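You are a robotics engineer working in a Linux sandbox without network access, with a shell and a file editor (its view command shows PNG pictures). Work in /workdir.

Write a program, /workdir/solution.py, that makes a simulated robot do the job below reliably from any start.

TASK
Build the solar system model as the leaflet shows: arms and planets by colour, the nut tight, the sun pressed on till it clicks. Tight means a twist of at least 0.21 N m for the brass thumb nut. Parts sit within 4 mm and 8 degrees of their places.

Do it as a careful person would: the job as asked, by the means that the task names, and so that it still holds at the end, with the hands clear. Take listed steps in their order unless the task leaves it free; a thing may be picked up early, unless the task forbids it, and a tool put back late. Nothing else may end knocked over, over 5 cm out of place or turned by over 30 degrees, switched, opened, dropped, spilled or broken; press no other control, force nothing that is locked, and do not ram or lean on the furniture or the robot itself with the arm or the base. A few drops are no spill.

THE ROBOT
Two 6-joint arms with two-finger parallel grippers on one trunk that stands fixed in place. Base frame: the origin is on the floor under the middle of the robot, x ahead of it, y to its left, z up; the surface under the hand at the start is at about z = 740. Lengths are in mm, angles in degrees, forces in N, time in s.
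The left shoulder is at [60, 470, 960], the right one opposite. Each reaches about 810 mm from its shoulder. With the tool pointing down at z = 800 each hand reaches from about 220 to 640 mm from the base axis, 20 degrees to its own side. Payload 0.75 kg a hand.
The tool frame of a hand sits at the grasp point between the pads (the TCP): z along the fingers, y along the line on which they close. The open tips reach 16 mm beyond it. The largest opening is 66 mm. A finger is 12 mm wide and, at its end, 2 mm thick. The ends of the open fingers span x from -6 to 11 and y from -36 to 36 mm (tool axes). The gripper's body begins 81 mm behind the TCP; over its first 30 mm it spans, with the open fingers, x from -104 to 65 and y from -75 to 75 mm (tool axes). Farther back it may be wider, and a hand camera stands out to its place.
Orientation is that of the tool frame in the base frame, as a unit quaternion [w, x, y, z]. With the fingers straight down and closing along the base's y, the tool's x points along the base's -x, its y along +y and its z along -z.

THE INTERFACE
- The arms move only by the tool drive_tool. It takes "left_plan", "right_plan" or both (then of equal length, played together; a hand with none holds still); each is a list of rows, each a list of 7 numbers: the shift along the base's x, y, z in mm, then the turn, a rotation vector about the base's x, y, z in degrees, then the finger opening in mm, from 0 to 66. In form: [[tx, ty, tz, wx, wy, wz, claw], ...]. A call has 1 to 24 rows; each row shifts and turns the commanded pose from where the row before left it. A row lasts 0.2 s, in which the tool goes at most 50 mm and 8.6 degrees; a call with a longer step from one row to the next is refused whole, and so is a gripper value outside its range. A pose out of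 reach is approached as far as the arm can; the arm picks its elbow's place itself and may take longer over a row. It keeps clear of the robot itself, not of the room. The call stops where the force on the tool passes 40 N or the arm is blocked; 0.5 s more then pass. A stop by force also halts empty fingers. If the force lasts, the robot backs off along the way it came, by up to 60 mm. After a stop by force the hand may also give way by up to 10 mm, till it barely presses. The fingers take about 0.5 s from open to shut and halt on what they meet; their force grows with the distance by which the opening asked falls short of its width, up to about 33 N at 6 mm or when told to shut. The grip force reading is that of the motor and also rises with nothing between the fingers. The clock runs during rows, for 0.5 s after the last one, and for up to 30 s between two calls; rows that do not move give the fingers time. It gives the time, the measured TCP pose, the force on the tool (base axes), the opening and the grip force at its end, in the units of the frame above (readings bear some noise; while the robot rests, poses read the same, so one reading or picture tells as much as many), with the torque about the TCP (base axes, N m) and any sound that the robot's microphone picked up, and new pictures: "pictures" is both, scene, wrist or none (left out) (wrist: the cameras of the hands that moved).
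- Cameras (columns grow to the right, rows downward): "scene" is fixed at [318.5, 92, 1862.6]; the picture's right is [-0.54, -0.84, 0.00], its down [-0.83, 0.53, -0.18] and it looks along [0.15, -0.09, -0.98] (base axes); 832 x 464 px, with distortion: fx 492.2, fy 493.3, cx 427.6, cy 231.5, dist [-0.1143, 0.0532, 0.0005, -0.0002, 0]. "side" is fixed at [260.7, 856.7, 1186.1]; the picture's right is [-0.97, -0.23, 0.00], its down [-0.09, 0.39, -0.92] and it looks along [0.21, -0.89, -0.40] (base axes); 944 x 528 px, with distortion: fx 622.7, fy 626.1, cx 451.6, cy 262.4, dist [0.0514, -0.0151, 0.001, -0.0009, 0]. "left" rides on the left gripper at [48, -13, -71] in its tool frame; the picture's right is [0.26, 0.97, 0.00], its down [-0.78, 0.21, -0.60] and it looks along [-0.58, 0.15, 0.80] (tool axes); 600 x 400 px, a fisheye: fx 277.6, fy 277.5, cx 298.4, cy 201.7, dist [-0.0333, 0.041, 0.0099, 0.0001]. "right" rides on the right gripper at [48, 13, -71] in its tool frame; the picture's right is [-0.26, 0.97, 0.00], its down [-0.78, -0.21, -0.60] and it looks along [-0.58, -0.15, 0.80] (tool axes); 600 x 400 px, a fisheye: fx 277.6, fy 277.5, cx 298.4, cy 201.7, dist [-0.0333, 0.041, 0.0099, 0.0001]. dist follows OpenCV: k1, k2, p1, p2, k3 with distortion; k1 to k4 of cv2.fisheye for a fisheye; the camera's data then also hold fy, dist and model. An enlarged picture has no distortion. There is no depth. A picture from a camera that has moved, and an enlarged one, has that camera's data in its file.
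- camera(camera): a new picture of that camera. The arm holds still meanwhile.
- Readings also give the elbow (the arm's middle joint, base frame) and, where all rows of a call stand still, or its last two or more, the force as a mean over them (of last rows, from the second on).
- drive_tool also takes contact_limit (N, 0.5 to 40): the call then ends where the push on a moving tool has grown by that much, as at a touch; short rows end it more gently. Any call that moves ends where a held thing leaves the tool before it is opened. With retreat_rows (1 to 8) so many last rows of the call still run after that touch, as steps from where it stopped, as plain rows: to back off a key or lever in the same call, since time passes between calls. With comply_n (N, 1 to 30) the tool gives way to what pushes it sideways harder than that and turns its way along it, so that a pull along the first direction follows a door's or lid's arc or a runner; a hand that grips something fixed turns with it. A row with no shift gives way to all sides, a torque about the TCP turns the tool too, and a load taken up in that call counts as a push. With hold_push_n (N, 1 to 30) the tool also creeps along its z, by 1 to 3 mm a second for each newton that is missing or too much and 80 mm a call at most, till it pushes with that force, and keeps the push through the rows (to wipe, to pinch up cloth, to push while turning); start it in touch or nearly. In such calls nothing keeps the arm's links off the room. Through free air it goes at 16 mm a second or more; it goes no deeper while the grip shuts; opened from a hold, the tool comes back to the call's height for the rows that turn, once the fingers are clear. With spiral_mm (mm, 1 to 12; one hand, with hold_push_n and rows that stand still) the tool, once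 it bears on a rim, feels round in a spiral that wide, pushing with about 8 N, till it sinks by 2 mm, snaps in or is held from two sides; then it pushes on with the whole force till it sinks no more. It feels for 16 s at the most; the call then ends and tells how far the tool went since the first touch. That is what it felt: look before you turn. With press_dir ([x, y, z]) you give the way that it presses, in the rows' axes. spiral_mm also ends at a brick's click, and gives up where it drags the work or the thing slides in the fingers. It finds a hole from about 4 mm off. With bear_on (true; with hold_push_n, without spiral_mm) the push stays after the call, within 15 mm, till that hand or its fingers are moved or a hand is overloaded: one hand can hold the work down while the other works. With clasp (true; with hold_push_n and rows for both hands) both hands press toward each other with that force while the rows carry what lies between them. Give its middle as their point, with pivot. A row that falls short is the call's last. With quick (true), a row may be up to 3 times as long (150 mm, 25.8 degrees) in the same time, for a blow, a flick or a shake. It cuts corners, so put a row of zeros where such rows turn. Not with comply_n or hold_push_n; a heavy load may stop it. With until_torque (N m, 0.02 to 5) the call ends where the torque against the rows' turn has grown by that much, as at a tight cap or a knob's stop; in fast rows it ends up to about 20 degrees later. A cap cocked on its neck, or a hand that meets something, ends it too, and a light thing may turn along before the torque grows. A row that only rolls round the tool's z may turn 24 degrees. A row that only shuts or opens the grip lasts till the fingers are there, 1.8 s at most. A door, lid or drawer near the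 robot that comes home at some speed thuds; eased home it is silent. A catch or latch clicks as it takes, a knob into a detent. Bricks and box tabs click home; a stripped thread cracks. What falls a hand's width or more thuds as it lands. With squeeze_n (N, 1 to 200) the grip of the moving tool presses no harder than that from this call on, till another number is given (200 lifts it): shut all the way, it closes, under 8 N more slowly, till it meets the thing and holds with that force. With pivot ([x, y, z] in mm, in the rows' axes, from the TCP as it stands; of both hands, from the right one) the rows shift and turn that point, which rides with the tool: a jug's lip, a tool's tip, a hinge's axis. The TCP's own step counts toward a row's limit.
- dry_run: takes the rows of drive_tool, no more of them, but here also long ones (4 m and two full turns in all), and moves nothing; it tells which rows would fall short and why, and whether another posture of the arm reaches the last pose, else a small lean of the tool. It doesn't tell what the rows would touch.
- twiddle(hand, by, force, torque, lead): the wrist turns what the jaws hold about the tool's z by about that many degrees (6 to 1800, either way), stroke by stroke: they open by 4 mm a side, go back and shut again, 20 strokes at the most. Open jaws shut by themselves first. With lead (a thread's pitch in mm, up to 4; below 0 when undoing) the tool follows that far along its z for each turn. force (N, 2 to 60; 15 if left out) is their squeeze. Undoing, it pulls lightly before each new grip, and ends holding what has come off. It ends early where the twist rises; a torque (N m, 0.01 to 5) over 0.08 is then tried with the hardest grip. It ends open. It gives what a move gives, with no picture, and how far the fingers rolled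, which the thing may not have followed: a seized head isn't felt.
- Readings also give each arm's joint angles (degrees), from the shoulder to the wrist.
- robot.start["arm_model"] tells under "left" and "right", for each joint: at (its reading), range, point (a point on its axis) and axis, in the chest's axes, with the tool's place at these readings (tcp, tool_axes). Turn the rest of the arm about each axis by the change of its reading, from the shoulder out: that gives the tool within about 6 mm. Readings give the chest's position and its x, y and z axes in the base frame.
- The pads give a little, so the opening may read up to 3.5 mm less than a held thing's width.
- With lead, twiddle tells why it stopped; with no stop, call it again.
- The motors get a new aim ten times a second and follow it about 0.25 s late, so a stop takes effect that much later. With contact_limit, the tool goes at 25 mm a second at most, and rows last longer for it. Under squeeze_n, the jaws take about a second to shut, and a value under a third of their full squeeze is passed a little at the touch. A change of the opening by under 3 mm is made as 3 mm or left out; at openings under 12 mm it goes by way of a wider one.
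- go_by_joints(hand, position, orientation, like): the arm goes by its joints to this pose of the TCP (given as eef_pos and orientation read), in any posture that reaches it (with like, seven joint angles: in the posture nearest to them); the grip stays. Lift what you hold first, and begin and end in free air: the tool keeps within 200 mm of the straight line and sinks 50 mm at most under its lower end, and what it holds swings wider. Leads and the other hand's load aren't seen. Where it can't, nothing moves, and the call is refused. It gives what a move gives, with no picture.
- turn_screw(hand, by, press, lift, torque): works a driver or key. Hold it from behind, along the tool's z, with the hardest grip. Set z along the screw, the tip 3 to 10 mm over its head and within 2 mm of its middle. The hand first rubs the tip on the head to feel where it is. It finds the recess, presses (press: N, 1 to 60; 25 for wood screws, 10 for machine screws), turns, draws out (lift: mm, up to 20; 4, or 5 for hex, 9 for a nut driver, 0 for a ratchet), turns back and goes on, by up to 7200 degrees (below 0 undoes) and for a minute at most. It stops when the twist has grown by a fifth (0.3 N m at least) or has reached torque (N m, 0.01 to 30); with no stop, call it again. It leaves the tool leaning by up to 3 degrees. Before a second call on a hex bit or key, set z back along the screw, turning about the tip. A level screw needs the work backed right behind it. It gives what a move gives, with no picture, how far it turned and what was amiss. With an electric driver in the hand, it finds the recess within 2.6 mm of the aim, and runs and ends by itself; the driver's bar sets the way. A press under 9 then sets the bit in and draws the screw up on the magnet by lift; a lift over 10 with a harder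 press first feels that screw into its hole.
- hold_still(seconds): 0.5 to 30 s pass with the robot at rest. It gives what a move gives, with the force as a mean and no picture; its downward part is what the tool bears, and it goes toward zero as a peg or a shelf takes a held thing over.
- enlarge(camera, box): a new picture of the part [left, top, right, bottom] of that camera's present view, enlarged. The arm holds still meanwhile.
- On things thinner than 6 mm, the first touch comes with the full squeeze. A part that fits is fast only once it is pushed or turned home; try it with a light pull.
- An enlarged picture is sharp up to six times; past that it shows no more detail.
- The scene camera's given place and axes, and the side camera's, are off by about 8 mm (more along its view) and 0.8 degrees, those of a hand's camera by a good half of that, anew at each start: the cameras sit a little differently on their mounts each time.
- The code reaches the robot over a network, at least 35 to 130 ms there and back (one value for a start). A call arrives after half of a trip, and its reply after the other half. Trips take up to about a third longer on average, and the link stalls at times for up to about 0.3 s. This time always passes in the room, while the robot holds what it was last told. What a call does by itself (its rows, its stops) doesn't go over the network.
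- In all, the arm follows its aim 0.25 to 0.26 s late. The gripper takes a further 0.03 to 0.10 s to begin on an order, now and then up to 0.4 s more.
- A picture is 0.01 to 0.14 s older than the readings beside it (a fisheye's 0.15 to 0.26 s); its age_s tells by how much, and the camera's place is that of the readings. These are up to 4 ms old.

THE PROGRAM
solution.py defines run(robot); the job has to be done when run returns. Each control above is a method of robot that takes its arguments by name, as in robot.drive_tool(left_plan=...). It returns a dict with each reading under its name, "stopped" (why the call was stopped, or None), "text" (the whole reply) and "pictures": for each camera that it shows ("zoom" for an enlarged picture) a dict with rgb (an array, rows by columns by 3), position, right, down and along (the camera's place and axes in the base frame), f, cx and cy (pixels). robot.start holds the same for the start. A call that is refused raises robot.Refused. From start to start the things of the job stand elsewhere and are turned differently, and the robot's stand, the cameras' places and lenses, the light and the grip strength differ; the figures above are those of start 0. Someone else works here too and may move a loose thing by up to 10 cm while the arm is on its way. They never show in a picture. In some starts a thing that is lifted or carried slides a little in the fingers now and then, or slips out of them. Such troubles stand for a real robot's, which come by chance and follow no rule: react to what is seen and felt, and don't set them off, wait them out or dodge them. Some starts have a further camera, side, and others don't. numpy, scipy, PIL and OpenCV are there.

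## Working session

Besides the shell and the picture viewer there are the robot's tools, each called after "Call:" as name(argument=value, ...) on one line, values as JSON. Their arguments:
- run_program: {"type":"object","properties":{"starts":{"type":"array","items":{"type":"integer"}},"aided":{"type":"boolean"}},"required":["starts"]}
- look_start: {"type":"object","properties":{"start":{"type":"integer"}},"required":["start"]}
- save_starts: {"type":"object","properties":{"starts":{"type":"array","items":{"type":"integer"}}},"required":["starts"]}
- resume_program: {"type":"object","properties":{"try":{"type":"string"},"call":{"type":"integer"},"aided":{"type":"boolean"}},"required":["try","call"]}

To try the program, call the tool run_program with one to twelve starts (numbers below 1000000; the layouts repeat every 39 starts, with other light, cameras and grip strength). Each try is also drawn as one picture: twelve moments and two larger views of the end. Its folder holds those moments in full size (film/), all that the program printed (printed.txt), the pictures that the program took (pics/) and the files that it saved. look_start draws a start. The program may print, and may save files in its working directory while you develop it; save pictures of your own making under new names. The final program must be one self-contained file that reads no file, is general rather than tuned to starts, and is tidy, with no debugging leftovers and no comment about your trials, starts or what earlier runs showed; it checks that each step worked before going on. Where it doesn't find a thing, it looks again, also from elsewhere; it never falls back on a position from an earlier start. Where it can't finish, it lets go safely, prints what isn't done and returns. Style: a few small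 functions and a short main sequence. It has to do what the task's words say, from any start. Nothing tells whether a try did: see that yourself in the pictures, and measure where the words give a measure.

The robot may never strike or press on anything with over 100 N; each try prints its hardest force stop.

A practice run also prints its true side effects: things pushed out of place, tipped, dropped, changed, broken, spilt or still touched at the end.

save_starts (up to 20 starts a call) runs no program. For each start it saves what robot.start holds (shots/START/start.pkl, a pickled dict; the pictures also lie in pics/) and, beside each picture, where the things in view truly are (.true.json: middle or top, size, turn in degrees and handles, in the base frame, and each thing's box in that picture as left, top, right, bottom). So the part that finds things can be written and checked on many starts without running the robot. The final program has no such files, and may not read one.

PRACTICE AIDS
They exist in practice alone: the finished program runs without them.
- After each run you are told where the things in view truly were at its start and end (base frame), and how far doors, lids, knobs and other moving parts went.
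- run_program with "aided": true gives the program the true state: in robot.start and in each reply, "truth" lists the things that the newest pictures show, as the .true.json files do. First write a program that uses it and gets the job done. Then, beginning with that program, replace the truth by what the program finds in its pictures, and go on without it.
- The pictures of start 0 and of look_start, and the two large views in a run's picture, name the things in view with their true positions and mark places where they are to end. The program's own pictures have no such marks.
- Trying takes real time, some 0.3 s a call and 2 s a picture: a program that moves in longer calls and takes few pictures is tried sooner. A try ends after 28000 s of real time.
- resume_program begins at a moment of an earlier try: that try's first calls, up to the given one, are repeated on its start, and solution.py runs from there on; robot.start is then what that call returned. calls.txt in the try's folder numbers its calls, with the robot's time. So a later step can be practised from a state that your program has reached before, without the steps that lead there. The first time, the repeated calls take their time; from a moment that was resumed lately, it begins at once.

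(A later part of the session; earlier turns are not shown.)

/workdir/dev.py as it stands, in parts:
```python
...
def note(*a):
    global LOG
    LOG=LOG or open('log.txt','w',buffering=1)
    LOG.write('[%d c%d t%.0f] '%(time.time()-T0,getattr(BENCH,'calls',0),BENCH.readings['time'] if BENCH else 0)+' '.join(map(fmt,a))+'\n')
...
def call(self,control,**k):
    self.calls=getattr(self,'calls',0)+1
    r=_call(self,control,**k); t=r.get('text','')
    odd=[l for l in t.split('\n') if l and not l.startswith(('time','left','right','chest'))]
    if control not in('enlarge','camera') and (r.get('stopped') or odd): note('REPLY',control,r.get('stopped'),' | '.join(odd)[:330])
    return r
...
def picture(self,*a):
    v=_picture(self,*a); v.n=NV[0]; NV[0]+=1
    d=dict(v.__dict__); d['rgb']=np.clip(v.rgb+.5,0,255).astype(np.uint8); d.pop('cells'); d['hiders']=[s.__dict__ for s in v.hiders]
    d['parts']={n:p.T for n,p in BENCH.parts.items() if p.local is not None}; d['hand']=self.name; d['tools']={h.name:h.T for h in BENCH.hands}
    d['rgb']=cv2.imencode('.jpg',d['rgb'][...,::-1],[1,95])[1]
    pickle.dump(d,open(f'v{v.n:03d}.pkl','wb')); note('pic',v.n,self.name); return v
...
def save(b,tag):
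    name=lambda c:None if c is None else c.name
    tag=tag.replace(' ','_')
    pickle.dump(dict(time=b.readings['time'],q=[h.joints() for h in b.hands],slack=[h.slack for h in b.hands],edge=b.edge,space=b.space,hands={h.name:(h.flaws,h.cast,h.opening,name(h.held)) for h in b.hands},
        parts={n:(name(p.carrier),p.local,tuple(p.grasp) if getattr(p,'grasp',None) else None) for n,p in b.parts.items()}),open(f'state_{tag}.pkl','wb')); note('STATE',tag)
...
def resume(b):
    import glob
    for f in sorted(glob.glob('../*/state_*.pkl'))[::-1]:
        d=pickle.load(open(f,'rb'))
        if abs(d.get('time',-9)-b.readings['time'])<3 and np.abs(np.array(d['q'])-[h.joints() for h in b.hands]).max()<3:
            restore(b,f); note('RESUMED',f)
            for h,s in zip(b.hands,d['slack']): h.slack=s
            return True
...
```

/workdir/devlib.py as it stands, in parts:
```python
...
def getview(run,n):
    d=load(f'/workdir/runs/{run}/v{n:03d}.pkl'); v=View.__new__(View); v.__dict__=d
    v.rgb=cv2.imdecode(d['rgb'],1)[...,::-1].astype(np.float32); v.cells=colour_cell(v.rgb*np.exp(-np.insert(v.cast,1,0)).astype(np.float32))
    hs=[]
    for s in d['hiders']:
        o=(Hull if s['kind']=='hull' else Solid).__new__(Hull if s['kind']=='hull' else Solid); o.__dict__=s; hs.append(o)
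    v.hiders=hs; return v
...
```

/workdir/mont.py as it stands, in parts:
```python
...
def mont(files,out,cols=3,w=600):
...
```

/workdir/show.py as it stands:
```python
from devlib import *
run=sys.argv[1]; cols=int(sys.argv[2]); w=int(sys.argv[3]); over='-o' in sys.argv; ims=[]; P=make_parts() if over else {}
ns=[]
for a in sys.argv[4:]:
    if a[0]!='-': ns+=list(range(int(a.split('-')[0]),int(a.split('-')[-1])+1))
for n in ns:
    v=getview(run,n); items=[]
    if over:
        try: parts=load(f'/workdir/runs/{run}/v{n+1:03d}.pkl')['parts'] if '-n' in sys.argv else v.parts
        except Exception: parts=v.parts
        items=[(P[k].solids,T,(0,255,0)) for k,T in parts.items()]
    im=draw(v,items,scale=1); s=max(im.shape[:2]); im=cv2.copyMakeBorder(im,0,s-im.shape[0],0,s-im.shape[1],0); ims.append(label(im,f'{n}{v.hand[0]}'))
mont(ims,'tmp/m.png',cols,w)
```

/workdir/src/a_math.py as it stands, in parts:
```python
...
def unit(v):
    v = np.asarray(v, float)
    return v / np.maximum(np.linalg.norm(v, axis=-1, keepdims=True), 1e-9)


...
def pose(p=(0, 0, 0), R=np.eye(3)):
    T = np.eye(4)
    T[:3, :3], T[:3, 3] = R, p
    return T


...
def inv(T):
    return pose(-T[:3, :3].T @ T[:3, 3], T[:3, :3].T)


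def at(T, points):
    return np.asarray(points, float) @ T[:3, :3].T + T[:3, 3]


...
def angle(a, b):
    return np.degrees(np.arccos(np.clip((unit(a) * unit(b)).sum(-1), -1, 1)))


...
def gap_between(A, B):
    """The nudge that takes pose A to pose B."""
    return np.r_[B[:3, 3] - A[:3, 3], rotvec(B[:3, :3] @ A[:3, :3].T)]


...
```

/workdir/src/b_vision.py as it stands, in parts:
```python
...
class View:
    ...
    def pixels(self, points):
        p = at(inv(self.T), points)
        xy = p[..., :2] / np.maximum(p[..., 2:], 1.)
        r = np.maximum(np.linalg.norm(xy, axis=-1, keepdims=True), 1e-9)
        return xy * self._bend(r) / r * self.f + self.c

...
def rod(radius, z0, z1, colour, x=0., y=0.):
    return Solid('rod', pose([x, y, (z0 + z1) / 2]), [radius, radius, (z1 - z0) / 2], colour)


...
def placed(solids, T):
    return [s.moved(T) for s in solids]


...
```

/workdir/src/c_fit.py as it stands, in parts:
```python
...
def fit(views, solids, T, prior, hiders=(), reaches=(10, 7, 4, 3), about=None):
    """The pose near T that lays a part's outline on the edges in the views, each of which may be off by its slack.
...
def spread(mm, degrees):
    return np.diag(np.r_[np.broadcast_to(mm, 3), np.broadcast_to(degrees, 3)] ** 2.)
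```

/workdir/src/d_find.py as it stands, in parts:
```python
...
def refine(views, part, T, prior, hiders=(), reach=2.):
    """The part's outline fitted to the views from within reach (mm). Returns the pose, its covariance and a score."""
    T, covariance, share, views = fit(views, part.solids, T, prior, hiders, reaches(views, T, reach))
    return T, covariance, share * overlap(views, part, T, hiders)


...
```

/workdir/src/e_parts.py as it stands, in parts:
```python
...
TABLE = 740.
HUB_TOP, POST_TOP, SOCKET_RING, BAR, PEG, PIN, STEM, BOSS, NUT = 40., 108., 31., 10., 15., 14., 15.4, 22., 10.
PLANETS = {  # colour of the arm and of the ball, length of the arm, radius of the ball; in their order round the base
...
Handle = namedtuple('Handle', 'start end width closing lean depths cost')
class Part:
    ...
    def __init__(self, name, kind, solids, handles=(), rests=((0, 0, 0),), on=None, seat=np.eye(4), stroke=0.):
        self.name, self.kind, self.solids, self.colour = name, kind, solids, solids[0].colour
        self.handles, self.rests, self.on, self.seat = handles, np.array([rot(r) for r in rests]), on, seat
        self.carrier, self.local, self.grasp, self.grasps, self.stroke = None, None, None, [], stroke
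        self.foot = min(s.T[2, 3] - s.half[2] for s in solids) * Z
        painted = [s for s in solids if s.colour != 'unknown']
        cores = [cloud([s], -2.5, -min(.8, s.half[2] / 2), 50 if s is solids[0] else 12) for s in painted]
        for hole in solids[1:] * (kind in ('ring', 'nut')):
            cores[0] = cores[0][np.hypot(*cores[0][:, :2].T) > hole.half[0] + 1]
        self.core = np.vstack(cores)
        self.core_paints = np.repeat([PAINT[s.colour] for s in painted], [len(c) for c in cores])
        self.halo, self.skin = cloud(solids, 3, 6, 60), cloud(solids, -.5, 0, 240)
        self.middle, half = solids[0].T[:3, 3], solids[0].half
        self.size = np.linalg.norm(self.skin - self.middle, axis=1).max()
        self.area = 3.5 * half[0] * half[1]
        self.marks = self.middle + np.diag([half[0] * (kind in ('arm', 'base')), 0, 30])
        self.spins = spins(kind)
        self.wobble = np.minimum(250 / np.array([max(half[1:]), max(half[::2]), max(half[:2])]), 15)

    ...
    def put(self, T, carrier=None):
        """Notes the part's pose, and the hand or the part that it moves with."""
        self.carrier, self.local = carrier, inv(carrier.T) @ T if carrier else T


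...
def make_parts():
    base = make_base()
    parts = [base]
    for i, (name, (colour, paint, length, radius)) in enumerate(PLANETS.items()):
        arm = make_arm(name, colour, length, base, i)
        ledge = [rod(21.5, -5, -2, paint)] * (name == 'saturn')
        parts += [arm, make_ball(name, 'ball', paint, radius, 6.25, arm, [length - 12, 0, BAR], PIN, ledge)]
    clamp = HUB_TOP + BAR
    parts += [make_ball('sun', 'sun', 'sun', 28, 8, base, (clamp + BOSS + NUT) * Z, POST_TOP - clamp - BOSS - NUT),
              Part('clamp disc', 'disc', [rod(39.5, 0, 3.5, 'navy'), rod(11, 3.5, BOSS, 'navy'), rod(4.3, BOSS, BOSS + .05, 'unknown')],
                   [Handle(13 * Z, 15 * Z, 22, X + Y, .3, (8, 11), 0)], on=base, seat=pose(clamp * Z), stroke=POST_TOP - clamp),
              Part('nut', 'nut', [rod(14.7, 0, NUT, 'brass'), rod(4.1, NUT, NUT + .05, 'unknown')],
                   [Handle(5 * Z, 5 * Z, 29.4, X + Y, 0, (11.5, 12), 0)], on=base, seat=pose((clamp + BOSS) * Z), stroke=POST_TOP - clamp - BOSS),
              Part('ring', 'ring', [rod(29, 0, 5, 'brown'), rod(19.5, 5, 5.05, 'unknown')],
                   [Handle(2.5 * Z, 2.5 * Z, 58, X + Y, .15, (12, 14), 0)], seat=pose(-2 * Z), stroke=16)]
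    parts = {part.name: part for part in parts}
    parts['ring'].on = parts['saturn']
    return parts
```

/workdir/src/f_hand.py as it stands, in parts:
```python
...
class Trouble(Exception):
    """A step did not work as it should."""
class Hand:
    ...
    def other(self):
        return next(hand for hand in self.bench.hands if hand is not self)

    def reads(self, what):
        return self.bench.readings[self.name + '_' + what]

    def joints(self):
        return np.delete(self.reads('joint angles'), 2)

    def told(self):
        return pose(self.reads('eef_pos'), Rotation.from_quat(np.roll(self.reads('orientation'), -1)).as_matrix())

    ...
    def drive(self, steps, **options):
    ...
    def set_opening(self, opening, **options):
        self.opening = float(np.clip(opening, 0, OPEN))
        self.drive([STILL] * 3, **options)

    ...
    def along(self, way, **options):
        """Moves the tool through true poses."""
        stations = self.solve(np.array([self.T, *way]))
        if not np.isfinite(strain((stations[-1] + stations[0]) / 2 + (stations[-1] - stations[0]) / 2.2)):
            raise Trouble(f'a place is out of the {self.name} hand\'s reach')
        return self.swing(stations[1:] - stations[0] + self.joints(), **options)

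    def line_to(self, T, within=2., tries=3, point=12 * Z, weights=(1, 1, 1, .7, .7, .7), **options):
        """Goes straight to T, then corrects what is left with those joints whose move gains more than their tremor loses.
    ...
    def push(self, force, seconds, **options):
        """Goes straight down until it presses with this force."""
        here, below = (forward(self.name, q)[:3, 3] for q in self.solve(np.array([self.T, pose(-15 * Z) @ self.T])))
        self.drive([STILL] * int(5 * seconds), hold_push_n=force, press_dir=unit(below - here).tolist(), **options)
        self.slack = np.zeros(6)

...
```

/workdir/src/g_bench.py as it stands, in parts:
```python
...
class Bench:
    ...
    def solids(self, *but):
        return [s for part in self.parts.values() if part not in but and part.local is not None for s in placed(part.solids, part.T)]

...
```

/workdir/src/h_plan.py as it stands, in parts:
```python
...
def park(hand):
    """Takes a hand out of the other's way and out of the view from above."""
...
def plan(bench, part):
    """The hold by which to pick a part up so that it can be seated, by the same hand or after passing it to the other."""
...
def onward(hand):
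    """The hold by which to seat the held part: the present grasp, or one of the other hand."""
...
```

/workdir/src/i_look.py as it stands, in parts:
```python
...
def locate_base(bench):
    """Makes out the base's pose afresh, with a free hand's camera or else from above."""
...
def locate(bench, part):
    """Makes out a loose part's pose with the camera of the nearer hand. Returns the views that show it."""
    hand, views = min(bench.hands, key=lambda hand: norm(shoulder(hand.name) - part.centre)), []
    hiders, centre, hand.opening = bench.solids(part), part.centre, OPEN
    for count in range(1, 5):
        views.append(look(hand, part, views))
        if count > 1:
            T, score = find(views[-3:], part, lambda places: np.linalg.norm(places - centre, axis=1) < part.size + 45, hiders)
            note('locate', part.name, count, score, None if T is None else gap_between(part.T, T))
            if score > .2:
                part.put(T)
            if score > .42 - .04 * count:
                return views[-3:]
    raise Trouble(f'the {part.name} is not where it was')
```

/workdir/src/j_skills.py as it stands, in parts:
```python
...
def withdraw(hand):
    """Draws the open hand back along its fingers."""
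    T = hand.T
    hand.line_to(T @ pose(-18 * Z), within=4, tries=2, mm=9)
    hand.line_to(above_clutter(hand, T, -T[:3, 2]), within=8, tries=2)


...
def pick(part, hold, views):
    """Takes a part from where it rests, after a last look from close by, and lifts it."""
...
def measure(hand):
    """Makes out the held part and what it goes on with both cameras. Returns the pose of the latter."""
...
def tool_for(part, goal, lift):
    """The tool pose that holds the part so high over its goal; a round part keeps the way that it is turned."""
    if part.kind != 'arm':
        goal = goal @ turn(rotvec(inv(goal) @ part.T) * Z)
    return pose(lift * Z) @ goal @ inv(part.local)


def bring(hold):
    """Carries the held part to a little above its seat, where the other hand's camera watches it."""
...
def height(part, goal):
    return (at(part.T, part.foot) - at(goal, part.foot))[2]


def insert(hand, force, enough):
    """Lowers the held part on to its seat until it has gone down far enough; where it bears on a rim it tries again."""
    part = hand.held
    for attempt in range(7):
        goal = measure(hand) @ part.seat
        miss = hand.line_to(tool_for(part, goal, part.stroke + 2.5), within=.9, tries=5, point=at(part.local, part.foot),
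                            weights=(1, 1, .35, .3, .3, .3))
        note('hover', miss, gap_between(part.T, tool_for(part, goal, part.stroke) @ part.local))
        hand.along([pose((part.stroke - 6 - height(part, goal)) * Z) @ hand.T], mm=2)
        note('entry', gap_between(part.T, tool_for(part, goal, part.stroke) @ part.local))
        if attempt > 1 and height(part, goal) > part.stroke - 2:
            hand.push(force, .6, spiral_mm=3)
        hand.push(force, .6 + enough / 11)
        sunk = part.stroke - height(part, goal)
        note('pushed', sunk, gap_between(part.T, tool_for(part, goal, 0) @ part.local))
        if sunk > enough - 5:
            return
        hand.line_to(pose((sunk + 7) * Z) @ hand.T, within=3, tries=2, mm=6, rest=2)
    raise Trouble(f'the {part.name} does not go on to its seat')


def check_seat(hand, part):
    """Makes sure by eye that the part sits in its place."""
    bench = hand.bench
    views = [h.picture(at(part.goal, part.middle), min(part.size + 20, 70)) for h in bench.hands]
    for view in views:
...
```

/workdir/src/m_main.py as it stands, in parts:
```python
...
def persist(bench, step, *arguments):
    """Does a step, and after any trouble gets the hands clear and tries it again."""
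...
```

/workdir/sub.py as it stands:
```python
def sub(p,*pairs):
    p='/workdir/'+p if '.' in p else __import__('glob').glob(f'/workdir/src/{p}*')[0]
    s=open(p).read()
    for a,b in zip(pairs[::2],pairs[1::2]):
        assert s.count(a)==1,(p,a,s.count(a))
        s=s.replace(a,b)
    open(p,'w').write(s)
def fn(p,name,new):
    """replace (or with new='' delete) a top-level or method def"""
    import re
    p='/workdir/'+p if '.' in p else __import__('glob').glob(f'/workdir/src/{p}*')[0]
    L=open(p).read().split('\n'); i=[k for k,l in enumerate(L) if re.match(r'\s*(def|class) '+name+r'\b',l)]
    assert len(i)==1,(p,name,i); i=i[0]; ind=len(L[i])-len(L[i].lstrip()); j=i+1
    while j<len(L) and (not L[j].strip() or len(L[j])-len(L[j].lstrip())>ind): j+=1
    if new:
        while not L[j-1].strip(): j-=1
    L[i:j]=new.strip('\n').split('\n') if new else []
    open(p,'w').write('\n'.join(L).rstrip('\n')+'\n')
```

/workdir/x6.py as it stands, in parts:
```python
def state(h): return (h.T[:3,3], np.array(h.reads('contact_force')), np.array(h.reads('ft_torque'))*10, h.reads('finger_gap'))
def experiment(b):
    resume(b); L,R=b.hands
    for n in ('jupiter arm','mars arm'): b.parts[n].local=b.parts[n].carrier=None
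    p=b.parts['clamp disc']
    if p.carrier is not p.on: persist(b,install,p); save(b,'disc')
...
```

View /workdir/tmp/m.png

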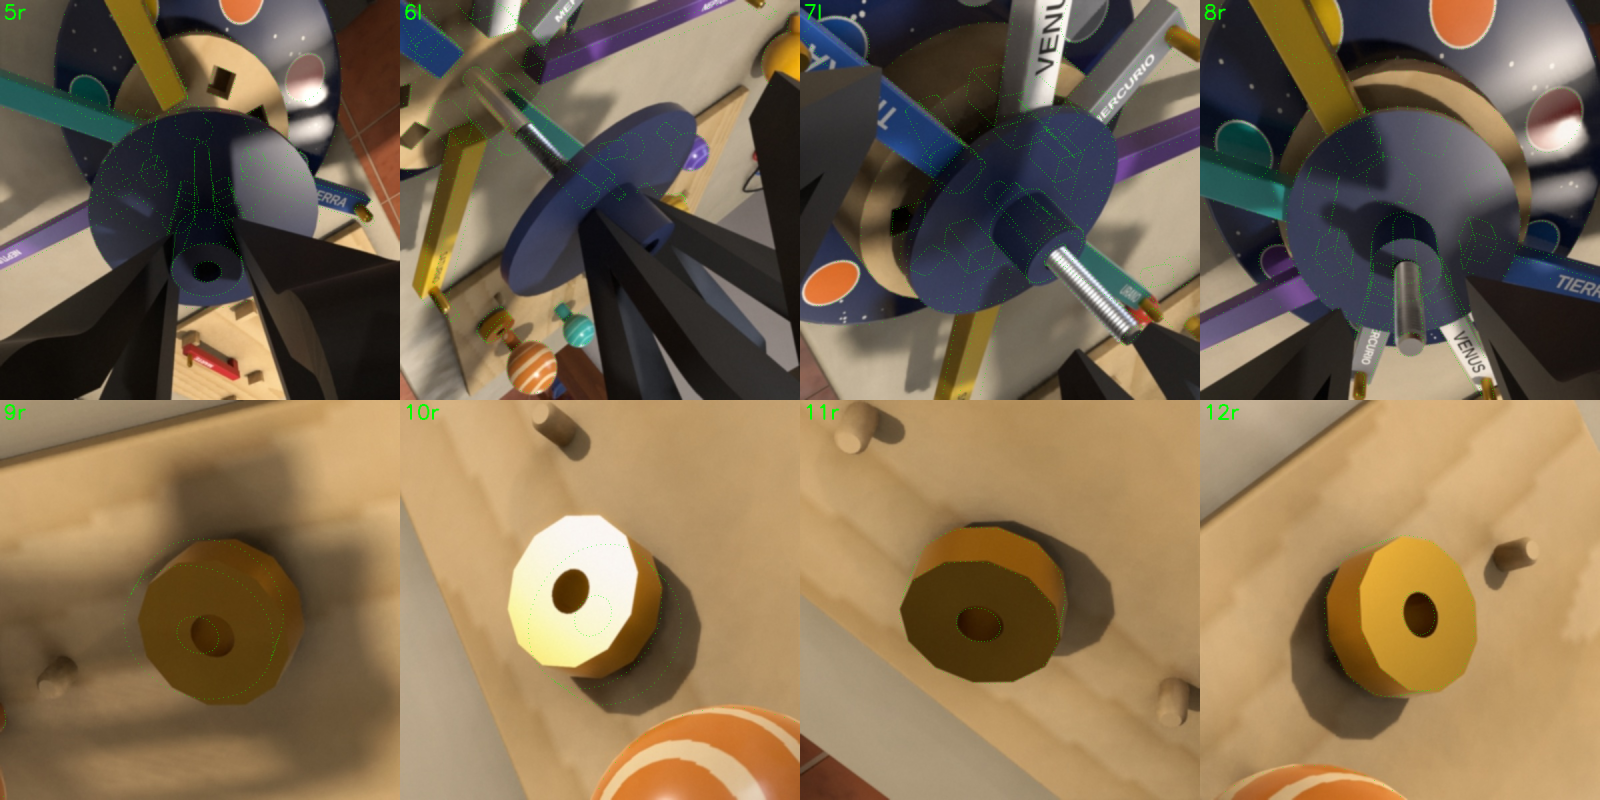

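```bash
cd /workdir && ./py - <<'EOF'
from sub import *
sub('i_','if score > .42 - .04 * count:','if score > .5 - .08 * count:')
EOF
cat >> x6.py <<'EOF'
    for k in range(7):
        r=b.call('twiddle',hand=h.name,by=720 if k<2 else 1800,lead=1.5,force=15); h.held=None; p.put(p.T)
        note('tw',gap_between(h.T@inv(p.grasp.G),goal)[:3],*state(h))
        v=h.other.picture(h.T[:3,3],45); best=None
        for dz in range(0,40,2):
            T,_,s=refine([v],p,pose(dz*Z)@goal,spread([1,1,1.5],1),b.solids(p),2.)
            if best is None or s>best[0]: best=(s,T)
        note('nut at',best[0],gap_between(goal,best[1]))
        p.put(best[1])
        if k==0: save(b,'tw1')
EOF
./mk x6.py
```

```text
(no output)
```

Call:
resume_program(try="022_start0", call=475)

```text
start 0: the program ran to its end; ended at 1118 s after 101 calls; force stops 0; side effects: solar jupiter arm on the floor; picture: runs/025_start0/film.png
truly, at the start (base frame, mm): solar system base middle [408.0, -4.0, 794.0], turned -12.0 degrees; mercury arm middle [385.0, 331.0, 757.0], turned 60.0 degrees; venus arm middle [600.0, 331.0, 757.0], turned 154.0 degrees; earth arm middle [323.0, 190.0, 757.0], turned 147.0 degrees; mars arm middle [507.0, 186.0, 771.0], turned -91.0 degrees; jupiter arm middle [489.0, 384.0, 758.0], turned -72.0 degrees; saturn arm middle [338.0, 341.0, 757.0], turned 114.0 degrees; uranus arm middle [584.0, 209.0, 771.0], turned -91.0 degrees; neptune arm middle [475.0, 147.0, 757.0], turned 147.0 degrees; mercury ball middle [470.0, -395.0, 767.0], turned 96.0 degrees; venus ball middle [526.0, -388.0, 770.0], turned -40.0 degrees; earth ball middle [578.0, -396.0, 771.0], turned 106.0 degrees; mars ball middle [449.0, -193.0, 758.0], turned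 93.0 degrees; jupiter ball middle [375.0, -414.0, 781.0], turned 78.0 degrees; saturn ball middle [526.0, -305.0, 777.0], turned 160.0 degrees; uranus ball middle [440.0, -449.0, 774.0], turned -6.0 degrees
truly, at the end (base frame, mm): solar system base middle [344.0, -12.0, 794.0], turned -172.0 degrees; mercury arm middle [389.0, 15.0, 784.0], turned 31.0 degrees; venus arm middle [359.0, 45.0, 784.0], turned 76.0 degrees; earth arm middle [310.0, 43.0, 783.0], turned 121.0 degrees; mars arm middle [505.0, 184.0, 771.0], turned -91.0 degrees; saturn arm middle [322.0, -96.0, 782.0], turned -104.0 degrees; uranus arm middle [393.0, -93.0, 781.0], turned -59.0 degrees; neptune arm middle [444.0, -37.0, 780.0], turned -14.0 degrees; mercury ball middle [470.0, -395.0, 767.0], turned 96.0 degrees; venus ball middle [526.0, -388.0, 770.0], turned -40.0 degrees; earth ball middle [578.0, -396.0, 771.0], turned 106.0 degrees; mars ball middle [449.0, -193.0, 758.0], turned 93.0 degrees; jupiter ball middle [375.0, -414.0, 781.0], turned 78.0 degrees; saturn ball middle [526.0, -305.0, 777.0], turned 160.0 degrees; uranus ball middle [440.0, -449.0, 774.0], turned -6.0 degrees; neptune ball middle [549.0, -244.0, 763.0], turned 153.0 degrees
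```

```bash
cd /workdir && W=400 ./lg "" 'PLAN|ONWARD|locate|STATE|close in|gap|last look'; ./st
```

```text
runs/025_start0
870 RESUMED ../022_start0/state_mars_arm.pkl
911 last look 0.46 0.95 [-0.3 0.1 0.6 0 0 0 ]
939 measure 0.63 [0.1 0.3 -0.3 0 0 0.1] 0.36 [2 1.1 2 0.3 -0.4 0 ]
940 hover 0.75 [0 0.7 -3.5 -0.3 0.4 0 ]
942 entry [-0.3 0.9 7.6 -0.3 0.6 0 ]
949 pushed 36.08 [-0.5 0.5 -21.9 -0.4 0.5 0 ]
954 measure 0.56 [-2.3 -3.7 -0.3 0.1 -0.1 0.7] 0.34 [0.7 0.2 0 0.7 -0.7 0 ]
956 hover 0.57 [-0.2 -0.5 -3.2 -0.4 0 0 ]
958 entry [-1.5 0.4 6.8 0 0.2 0 ]
965 pushed 35.89 [-1.6 -0.1 -22.1 -0.2 0.5 0 ]
970 measure 0.56 [-1.8 -1.8 -0.3 0.1 -0.1 0.3] 0.36 [-0.3 -0.1 -0.1 0.3 0 0 ]
973 hover 0.62 [-0.3 -0.5 -1.9 0.6 0 0 ]
975 entry [-0.3 -0.5 8.2 0.8 0 0 ]
982 pushed 58.48 [-1.1 -0.2 0.5 0.8 0.2 0 ]
987 CHECK clamp disc 0.48 [0.7 -1.4 -0.4 -0.3 -1 0 ] [0.3 -0.4 -0.4 -0.1 0 0.1]
1028 last look 0.26 0.92 [-0.1 -0.3 -0.4 0 0 0 ]
1055 measure 0.77 [-0.6 0.6 -0.9 0.1 0 0.1] 0.46 [-0.2 0.3 0.3 -0.3 -0.2 0 ]
1063 entry [-4.3 1.3 -30.3 -0.8 -0.4 0 ]
1067 pushed [-4 1.5 -30.2 -0.7 -0.5 0 ] [356.6 -10.7 855.8] [0.5 -2.3 5.2] [1.7 -0.8 -0.1] 28.00
1067 measure 0.81 [0.2 -0.2 -0.5 0.1 0.1 0.1] 0.07 [-0.7 -1.3 -0.2 2.6 10.9 0.2]
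1099 REPLY twiddle the force on the tool changed by as much as was asked; the commanded pose is now the measured one stopped: the force on the tool changed by as much as was asked; the commanded pose is now the measured one | fingers rolled: 60.0 | strokes: 1
1099 tw [0.9 -0.5 -58.5] [351.6 -8.2 886.5] [-0.2 0.4 -2.2] [2.2 -0.8 -0.2] 66.00
1099 nut at 0.07 [-0.5 -0.8 36.6 0.9 0.3 0 ]
1104 REPLY twiddle the jaws are shut, and hold nothing fingers rolled: 0.0 | strokes: 0 | stopped: the jaws are shut, and hold nothing
1104 tw [0.9 -0.4 -58.9] [351.6 -8.3 886.9] [0.5 1.2 -0.7] [1.4 -0.4 -0.3] 0.00
1104 nut at 0.06 [-0.4 -0.5 36 0.1 0.4 0 ]
1107 REPLY twiddle the jaws are shut, and hold nothing fingers rolled: 0.0 | strokes: 0 | stopped: the jaws are shut, and hold nothing
1107 tw [1.1 -0.5 -59.2] [351.4 -8.2 887.2] [-0.3 1.8 -0.7] [1.3 -0.2 0.4] 0.00
1107 nut at 0.06 [-0.5 -0.7 36.4 0.6 0.3 0 ]
1110 REPLY twiddle the jaws are shut, and hold nothing fingers rolled: 0.0 | strokes: 0 | stopped: the jaws are shut, and hold nothing
1110 tw [1.1 -0.4 -59.4] [351.4 -8.3 887.4] [0.8 1.8 -0.8] [1.2 -0.2 -0.3] 0.00
1110 nut at 0.07 [-0.5 -0.7 36.8 1.3 0.4 0 ]
1113 REPLY twiddle the jaws are shut, and hold nothing fingers rolled: 0.0 | strokes: 0 | stopped: the jaws are shut, and hold nothing
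1113 tw [1.1 -0.3 -59.5] [351.4 -8.3 887.5] [0.3 2 -0.7] [0.9 -0.4 0.3] 0.00
1113 nut at 0.07 [-0.4 -0.6 36.2 0.4 0.2 0 ]
1115 REPLY twiddle the jaws are shut, and hold nothing fingers rolled: 0.0 | strokes: 0 | stopped: the jaws are shut, and hold nothing
1115 tw [1.1 -0.4 -59.6] [351.3 -8.3 887.6] [0.5 1.5 -0.7] [1.3 -0.3 0 ] 0.00
1115 nut at 0.07 [-0.6 -0.5 37.2 1.5 0.4 0 ]
1118 REPLY twiddle the jaws are shut, and hold nothing fingers rolled: 0.0 | strokes: 0 | stopped: the jaws are shut, and hold nothing
1118 tw [0.9 -0.2 -59.7] [351.5 -8.4 887.7] [0.4 1.2 -1.1] [1 0.1 0.1] 0.00
1118 nut at 0.06 [-0.4 -0.6 36.5 0.6 0.6 0 ]
025_start0 clamp_disc_picked:491 disc:525 nut_picked:545 nut_hover:551 nut_on:560 tw1:563
```

```bash
cd /workdir && grep " pic " runs/025_start0/log.txt | tail -11 | awk '{print $3,$5}' | tr '\n' ' '; ./py show.py 025_start0 3 500 16-21; sed -n '545,566p' runs/025_start0/calls.txt | tr '\n' ';'
```

```text
t1055] 15 t1055] 16 t1067] 17 t1067] 18 t1099] 19 t1104] 20 t1107] 21 t1110] 22 t1113] 23 t1115] 24 t1118] 25 545 1037.8 s drive_tool;546 1045.1 s drive_tool;547 1046.1 s drive_tool;548 1047.4 s drive_tool;549 1048.4 s drive_tool;550 1054.0 s drive_tool;551 1055.3 s drive_tool;552 1055.5 s enlarge;553 1055.6 s enlarge;554 1056.9 s drive_tool;555 1057.9 s drive_tool;556 1058.9 s drive_tool;557 1059.9 s drive_tool;558 1060.9 s drive_tool;559 1063.0 s drive_tool;560 1066.6 s drive_tool;561 1066.7 s enlarge;562 1066.8 s enlarge;563 1098.6 s twiddle;564 1098.7 s enlarge;565 1104.4 s twiddle;566 1104.5 s enlarge;
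```

View /workdir/tmp/m.png

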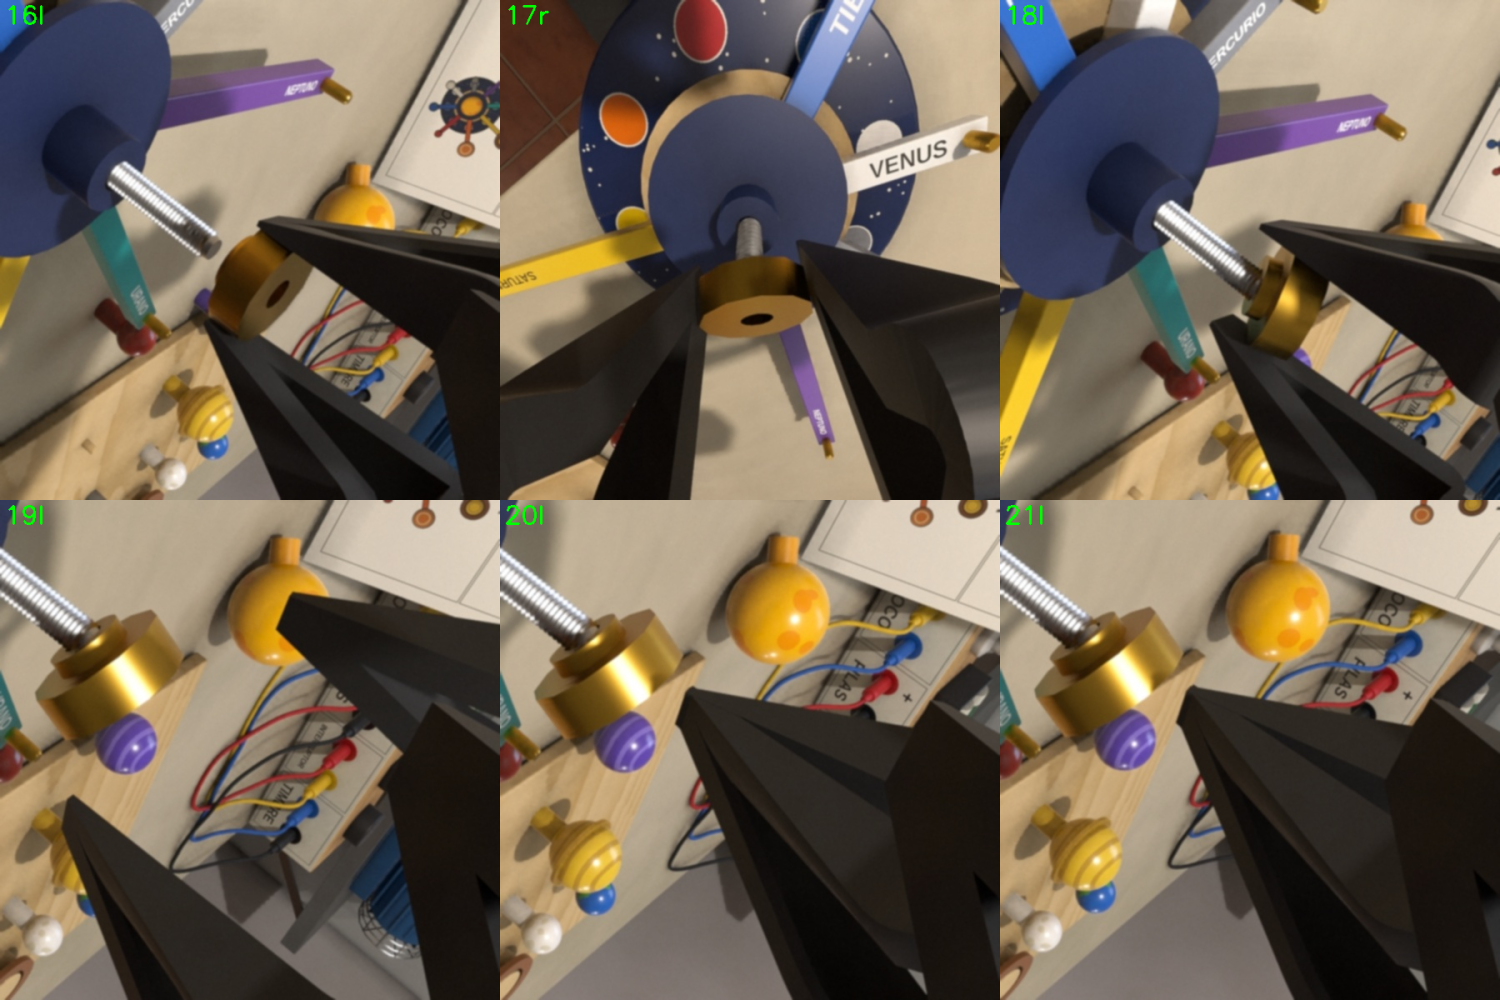

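```bash
cd /workdir && cat > tmp/e.py <<'EOF'
from devlib import *
P=make_parts(); b=P['base']
v=getview('025_start0',19); v16=getview('025_start0',16); B=v16.parts['base']
T,_,s,vs=fit([v16],b.solids,B,spread([3,3,1.5],[.3,.3,2]),placed(P['clamp disc'].solids,v16.parts['clamp disc']),(10,7,4,3)); print(s,gap_between(B,T))
def grid(v,T,zs,rs):
    im=np.clip(v.rgb[...,::-1],0,255).astype(np.uint8).copy(); im=cv2.resize(im,None,fx=2,fy=2,interpolation=cv2.INTER_CUBIC)
    c=at(T,90*Z); side=unit(np.cross(c-v.T[:3,3],Z))
    for z in zs:
        for r in rs:
            p=v.pixels(at(T,z*Z)+r*side)*2+.5; cv2.circle(im,tuple(p.round().astype(int)),2,(0,255,0) if z%10 else (0,0,255),-1)
    return im
a=grid(v16,T,range(70,112,2),(-4,4)); c=(v16.pixels(at(T,92*Z))*2).astype(int); a=a[max(c[1]-260,0):c[1]+260,max(c[0]-260,0):c[0]+260]
d=grid(v,T,range(96,124,2),(-15,-9,-4,4,9,15)); c=(v.pixels(at(T,108*Z))*2).astype(int); d=d[max(c[1]-260,0):c[1]+260,max(c[0]-260,0):c[0]+260]
print(angle(at(T,108*Z)-v.T[:3,3],-Z))
mont([a,d],'tmp/m.png',2,650)
EOF
./py tmp/e.py
```

```text
0.4466926618166915 [-0.79  0.99 -0.82 -0.01 -0.04  0.  ]
68.30392257900141
```

View /workdir/tmp/m.png

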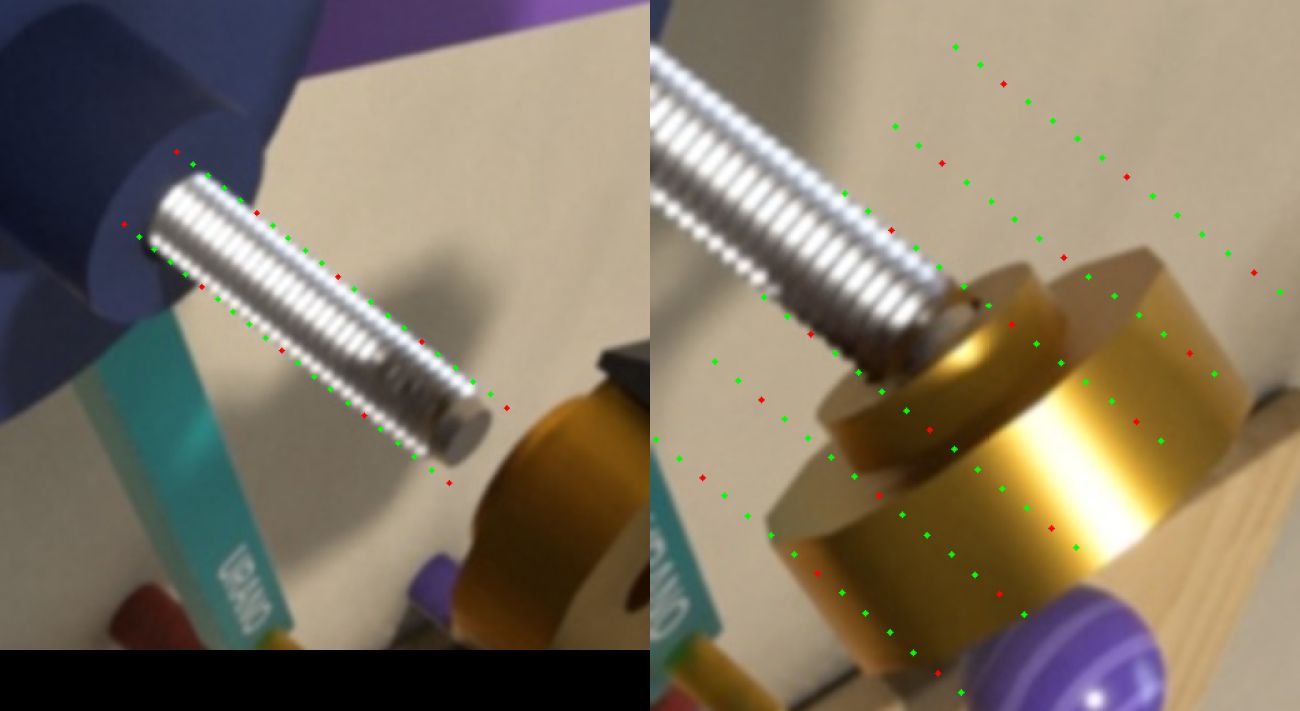

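```bash
cd /workdir && ./py - <<'EOF'
from sub import *
sub('e_',"""[rod(14.7, 0, NUT, 'brass'), rod(4.1, NUT, NUT + .05, 'unknown')],
                   [Handle(5 * Z, 5 * Z, 29.4, X + Y, 0, (11.5, 12), 0)]""","""[rod(14.7, 4, NUT, 'brass'), rod(8.7, 0, 4, 'brass'), rod(4.1, NUT, NUT + .05, 'unknown')],
                   [Handle(9 * Z, 9 * Z, 29.4, X + Y, 0, (9, 10), 0)]""","15.4, 22., 10.","15.4, 22., 14.","for hole in solids[1:] *","for hole in solids[-1:] *")
fn('j_','insert','''
def insert(hand, force, enough):
    """Lowers the held part on to its seat until it has gone down far enough; where it bears on a rim it tries again."""
    part = hand.held
    for attempt in range(7):
        goal = measure(hand) @ part.seat
        miss = hand.line_to(tool_for(part, goal, part.stroke + 3), within=.9, tries=5, point=at(part.local, part.foot),
                            weights=(1, 1, .35, .3, .3, .3))
        note('hover', miss, gap_between(part.T, tool_for(part, goal, part.stroke) @ part.local))
        hand.along([pose((part.stroke - 6 - height(part, goal)) * Z) @ hand.T], mm=2)
        note('entry', gap_between(part.T, tool_for(part, goal, part.stroke) @ part.local))
        for feel in range(3):
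            left = height(part, goal) - part.stroke + enough
            if feel or attempt > 1 and left > enough - 2:
                hand.push(force, .6, spiral_mm=1 if feel else 3)
            hand.push(force, .6 + max(left, 0) / 11)
            sunk = part.stroke - height(part, goal)
            note('pushed', sunk, gap_between(part.T, tool_for(part, goal, 0) @ part.local))
            if sunk > enough - 5:
                return
            if sunk < 12:
                break
        hand.line_to(pose((sunk + 7) * Z) @ hand.T, within=3, tries=2, mm=6, rest=2)
    raise Trouble(f'the {part.name} does not go on to its seat')
''')
EOF
cat > x6.py <<'EOF'
def state(h): return (h.T[:3,3], np.array(h.reads('contact_force')), np.array(h.reads('ft_torque'))*100, h.reads('finger_gap'),h.joints()[5])
def experiment(b):
    resume(b); L,R=b.hands
    for n in ('jupiter arm','mars arm'): b.parts[n].local=b.parts[n].carrier=None
    p=b.parts['clamp disc']
    if p.carrier is not p.on: persist(b,install,p); save(b,'disc')
    p=b.parts['nut']
    if not p.carrier: views=locate(b,p); pick(p,plan(b,p),views); save(b,'nut picked')
    hold=onward(p.carrier); h=hold.hand; bring(hold); save(b,'nut hover')
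    goal=measure(h)@p.seat
    h.line_to(tool_for(p,goal,p.stroke+3),within=.9,tries=5,point=at(p.local,p.foot),weights=(1,1,.35,.3,.3,.3))
    note('hover',gap_between(p.T,tool_for(p,goal,p.stroke)@p.local))
    h.along([pose((p.stroke-6-height(p,goal))*Z)@h.T],mm=2); note('entry',gap_between(p.T,tool_for(p,goal,p.stroke)@p.local))
    h.push(3,2); note('pushed',gap_between(p.T,tool_for(p,goal,p.stroke)@p.local),*state(h)); measure(h); save(b,'nut on')
    for k in range(5):
        q=h.joints(); span=150-h.side*q[5]; z=h.told()[:3,2]; n=int(span/20)+1
        h.drive([np.r_[0,0,0,z*span/n]]*n,hold_push_n=3)
        note('turned',span,height(p,goal),*state(h)); h.other.picture(h.T[:3,3],45)
        h.held=None; h.set_opening(42); z=h.told()[:3,2]
        h.drive([np.r_[0,0,0,-z*300/13]]*13); note('back',*state(h)); h.other.picture(h.T[:3,3],45); h.set_opening(0)
EOF
./mk x6.py
```

```text
(no output)
```

Call:
resume_program(try="022_start0", call=475)

```text
start 0: the program ran to its end; ended at 1099 s after 103 calls; force stops 0; side effects: solar jupiter arm on the floor; picture: runs/026_start0/film.png
truly, at the start (base frame, mm): solar system base middle [408.0, -4.0, 794.0], turned -12.0 degrees; mercury arm middle [385.0, 331.0, 757.0], turned 60.0 degrees; venus arm middle [600.0, 331.0, 757.0], turned 154.0 degrees; earth arm middle [323.0, 190.0, 757.0], turned 147.0 degrees; mars arm middle [507.0, 186.0, 771.0], turned -91.0 degrees; jupiter arm middle [489.0, 384.0, 758.0], turned -72.0 degrees; saturn arm middle [338.0, 341.0, 757.0], turned 114.0 degrees; uranus arm middle [584.0, 209.0, 771.0], turned -91.0 degrees; neptune arm middle [475.0, 147.0, 757.0], turned 147.0 degrees; mercury ball middle [470.0, -395.0, 767.0], turned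 96.0 degrees; venus ball middle [526.0, -388.0, 770.0], turned -40.0 degrees; earth ball middle [578.0, -396.0, 771.0], turned 106.0 degrees; mars ball middle [449.0, -193.0, 758.0], turned 93.0 degrees; jupiter ball middle [375.0, -414.0, 781.0], turned 78.0 degrees; saturn ball middle [526.0, -305.0, 777.0], turned 160.0 degrees; uranus ball middle [440.0, -449.0, 774.0], turned -6.0 degrees
truly, at the end (base frame, mm): solar system base middle [430.0, 56.0, 794.0], turned -151.0 degrees; mercury arm middle [462.0, 97.0, 784.0], turned 52.0 degrees; venus arm middle [423.0, 114.0, 784.0], turned 97.0 degrees; earth arm middle [378.0, 96.0, 783.0], turned 142.0 degrees; mars arm middle [507.0, 190.0, 771.0], turned -91.0 degrees; saturn arm middle [439.0, -30.0, 782.0], turned -83.0 degrees; uranus arm middle [504.0, -2.0, 781.0], turned -38.0 degrees; neptune arm middle [532.0, 68.0, 780.0], turned 7.0 degrees; mercury ball middle [470.0, -395.0, 767.0], turned 96.0 degrees; venus ball middle [526.0, -388.0, 770.0], turned -40.0 degrees; earth ball middle [578.0, -396.0, 771.0], turned 106.0 degrees; mars ball middle [449.0, -193.0, 758.0], turned 93.0 degrees; jupiter ball middle [375.0, -414.0, 781.0], turned 78.0 degrees; saturn ball middle [526.0, -305.0, 777.0], turned 160.0 degrees; uranus ball middle [440.0, -449.0, 774.0], turned -6.0 degrees; neptune ball middle [549.0, -244.0, 763.0], turned 153.0 degrees
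```

```bash
cd /workdir && W=400 ./lg "" 'PLAN|ONWARD|locate|STATE|close in|gap|last look'; ./st; grep " pic " $(ls -d runs/*|tail -1)/log.txt | tail -1
```

```text
runs/026_start0
870 RESUMED ../022_start0/state_mars_arm.pkl
913 last look 0.37 0.94 [-0.7 -0.3 0.3 0 0 0 ]
941 measure 0.61 [0.5 0.4 -0.5 0.2 -0.1 -0.2] 0.34 [0.3 0.4 2.3 0.6 -0.6 0 ]
947 hover 0.75 [0.5 -0.3 -4.3 0.3 0.1 0 ]
949 entry [-0.2 -0.9 5.1 0.1 0.3 0 ]
955 pushed 35.72 [-0.3 -0.9 -22.3 0.2 0.4 0 ]
972 REPLY drive_tool stopped in row 3 (right hand): it sank and bears again, or is held from two sides; the commanded pose is now the measured one the right tool went since the first touch: [-0.4, -0.7, -22.3] | stopped in row 3 (right hand): it sank and bears again, or is held from two sides; the commanded pose is now the measured one
975 pushed 58.08 [-0.6 -1.1 0.1 -0.5 1 0 ]
980 CHECK clamp disc 0.49 [1.1 -0.9 -0.8 -0.1 -0.4 0 ] [0.4 -0.3 -0.4 0 -0.1 0 ]
1015 last look 0.46 0.93 [0.1 -0.3 -0.5 0 -0.1 0 ]
1043 measure 0.71 [-0.8 0 -0.4 0 0.1 0.2] 0.40 [-0.4 -0.3 0.8 0 0 0 ]
1049 hover [1 1.6 -2.5 -0.5 0.5 0 ]
1051 entry [1.1 0.4 3.4 -0.9 0.7 0 ]
1053 pushed [0.3 0.4 11.7 -1.1 0.9 0 ] [356.3 -3.4 852.8] [1.8 2.7 3.7] [-22 19 2.] 28.60 23.40
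1053 measure 0.72 [0.4 0.1 -0.4 0.1 0 0.1] 0.44 [0.2 0 -0.1 -0.2 -0.1 0 ]
1056 turned 126.60 7.64 [355.6 -5.3 836.3] [-3.8 -6.4 -0.4] [-19 37 -5.] 28.40 150.10
1060 REPLY drive_tool stopped in row 12 (right hand): the arm was blocked (hand on something outside); the commanded pose is now the measured one stops so far: 1 | stopped in row 12 (right hand): the arm was blocked (hand on something outside); the commanded pose is now the measured one
1060 back [368.9 -15 833.6] [-2.3 6.9 1.3] [-5 -68 77.] 42.20 -60.00
1062 REPLY drive_tool None stops so far: 1
1063 REPLY drive_tool stopped in row 5 (right hand): the arm was blocked (hand on the other arm); the commanded pose is now the measured one stops so far: 2 | stopped in row 5 (right hand): the arm was blocked (hand on the other arm); the commanded pose is now the measured one
1063 turned 208.40 6.51 [346 -0.3 835.1] [7.3 9.8 0.7] [-27 10 6.] 0.00 -19.40
1065 REPLY drive_tool None stops so far: 2
1067 REPLY drive_tool None stops so far: 2
1067 back [336.3 4.7 839.3] [-7.5 -13.1 1 ] [19 1 0.] 41.60 -175.00
1069 REPLY drive_tool None stops so far: 2
1073 REPLY drive_tool None stops so far: 2
1073 turned 325.30 -24.03 [341.1 3 804.6] [8.3 12.8 5.8] [-9 13 -1.] 0.00 149.30
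1074 REPLY drive_tool None stops so far: 2
1078 REPLY drive_tool None stops so far: 2
1078 back [335.8 1.6 800.5] [-2.7 -3.2 2.8] [-28 -10 2.] 42.40 -149.50
1079 REPLY drive_tool None stops so far: 2
1083 REPLY drive_tool None stops so far: 2
1083 turned 299.70 -54.69 [334.9 2.9 773.9] [4.5 8.4 6.7] [-68 60 58.] 0.00 144.50
1084 REPLY drive_tool None stops so far: 2
1088 REPLY drive_tool None stops so far: 2
1088 back [360.3 -10.5 774.9] [9.9 9 7.5] [5 1 -8.] 41.60 -149.80
1089 REPLY drive_tool None stops so far: 2
1093 REPLY drive_tool None stops so far: 2
1093 turned 300.80 -72.71 [323.6 5.5 755.9] [0.8 10.3 10.3] [-24 24 6.] 0.00 148.80
1095 REPLY drive_tool None stops so far: 2
1098 REPLY drive_tool None stops so far: 2
1098 back [381.5 -29.7 757.8] [13.2 1.7 9.9] [0 8 -23.] 40.80 -148.50
1099 REPLY drive_tool None stops so far: 2
026_start0 clamp_disc_picked:493 disc:513 nut_picked:531 nut_hover:537 nut_on:546
[352 c102 t1098] pic 24 left
```

```bash
cd /workdir && ./py show.py 026_start0 4 400 14-17
```

```text
(no output)
```

View /workdir/tmp/m.png

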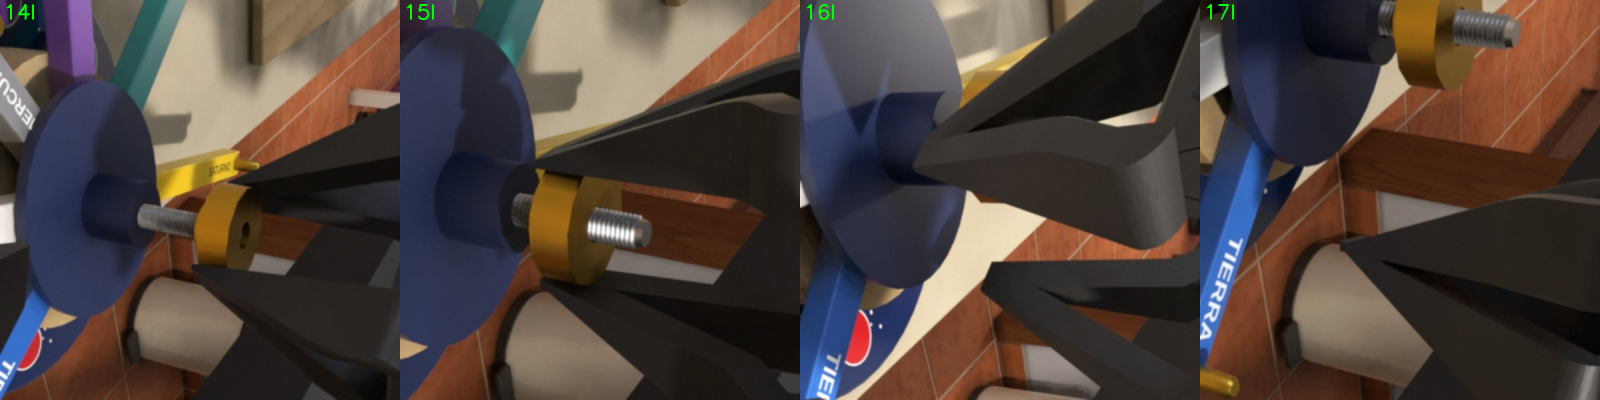

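```bash
cd /workdir && cat > x6.py <<'EOF'
def state(h): return (h.T[:3,3], np.array(h.reads('contact_force')), np.array(h.reads('ft_torque'))*100, h.reads('finger_gap'),h.joints()[5])
def experiment(b):
    resume(b); L,R=b.hands
    for n in ('jupiter arm','mars arm'): b.parts[n].local=b.parts[n].carrier=None
    p=b.parts['nut']; h=R; goal=p.goal
    h.push(3,3); note('pushed',height(p,goal),*state(h)); park(L)
    def roll(deg,rate,**o):
        z=h.told()[:3,2]; n=int(abs(deg)/rate)+1; return h.drive([np.r_[0,0,0,z*deg/n]]*n,**o)
    for k in range(12):
        span=150-h.side*h.joints()[5]
        r=roll(span,8,until_torque=.12,**(dict(hold_push_n=3) if k==0 else {}))
        note('turned',span,*state(h))
        if r['stopped']: break
        h.held=None; p.put(p.T); h.set_opening(42)
        r=roll(-300,23); note('back',*state(h))
        if r['stopped']: return
        T=h.T; T[:2,3]=goal[:2,3]; T[2,3]=goal[2,3]+19; h.line_to(T,tries=2); 
        v=h.picture(at(goal,10*Z),50)
        h.set_opening(0); note('shut',*state(h))
    save(b,'snug')
    for k in range(6):
        r=roll(6,1,until_torque=.35,hold_push_n=15); note('tight',*state(h))
        if r['stopped']: break
    h.held=None; h.set_opening(42); withdraw(h); locate_base(b)
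EOF
./mk x6.py
```

```text
(no output)
```

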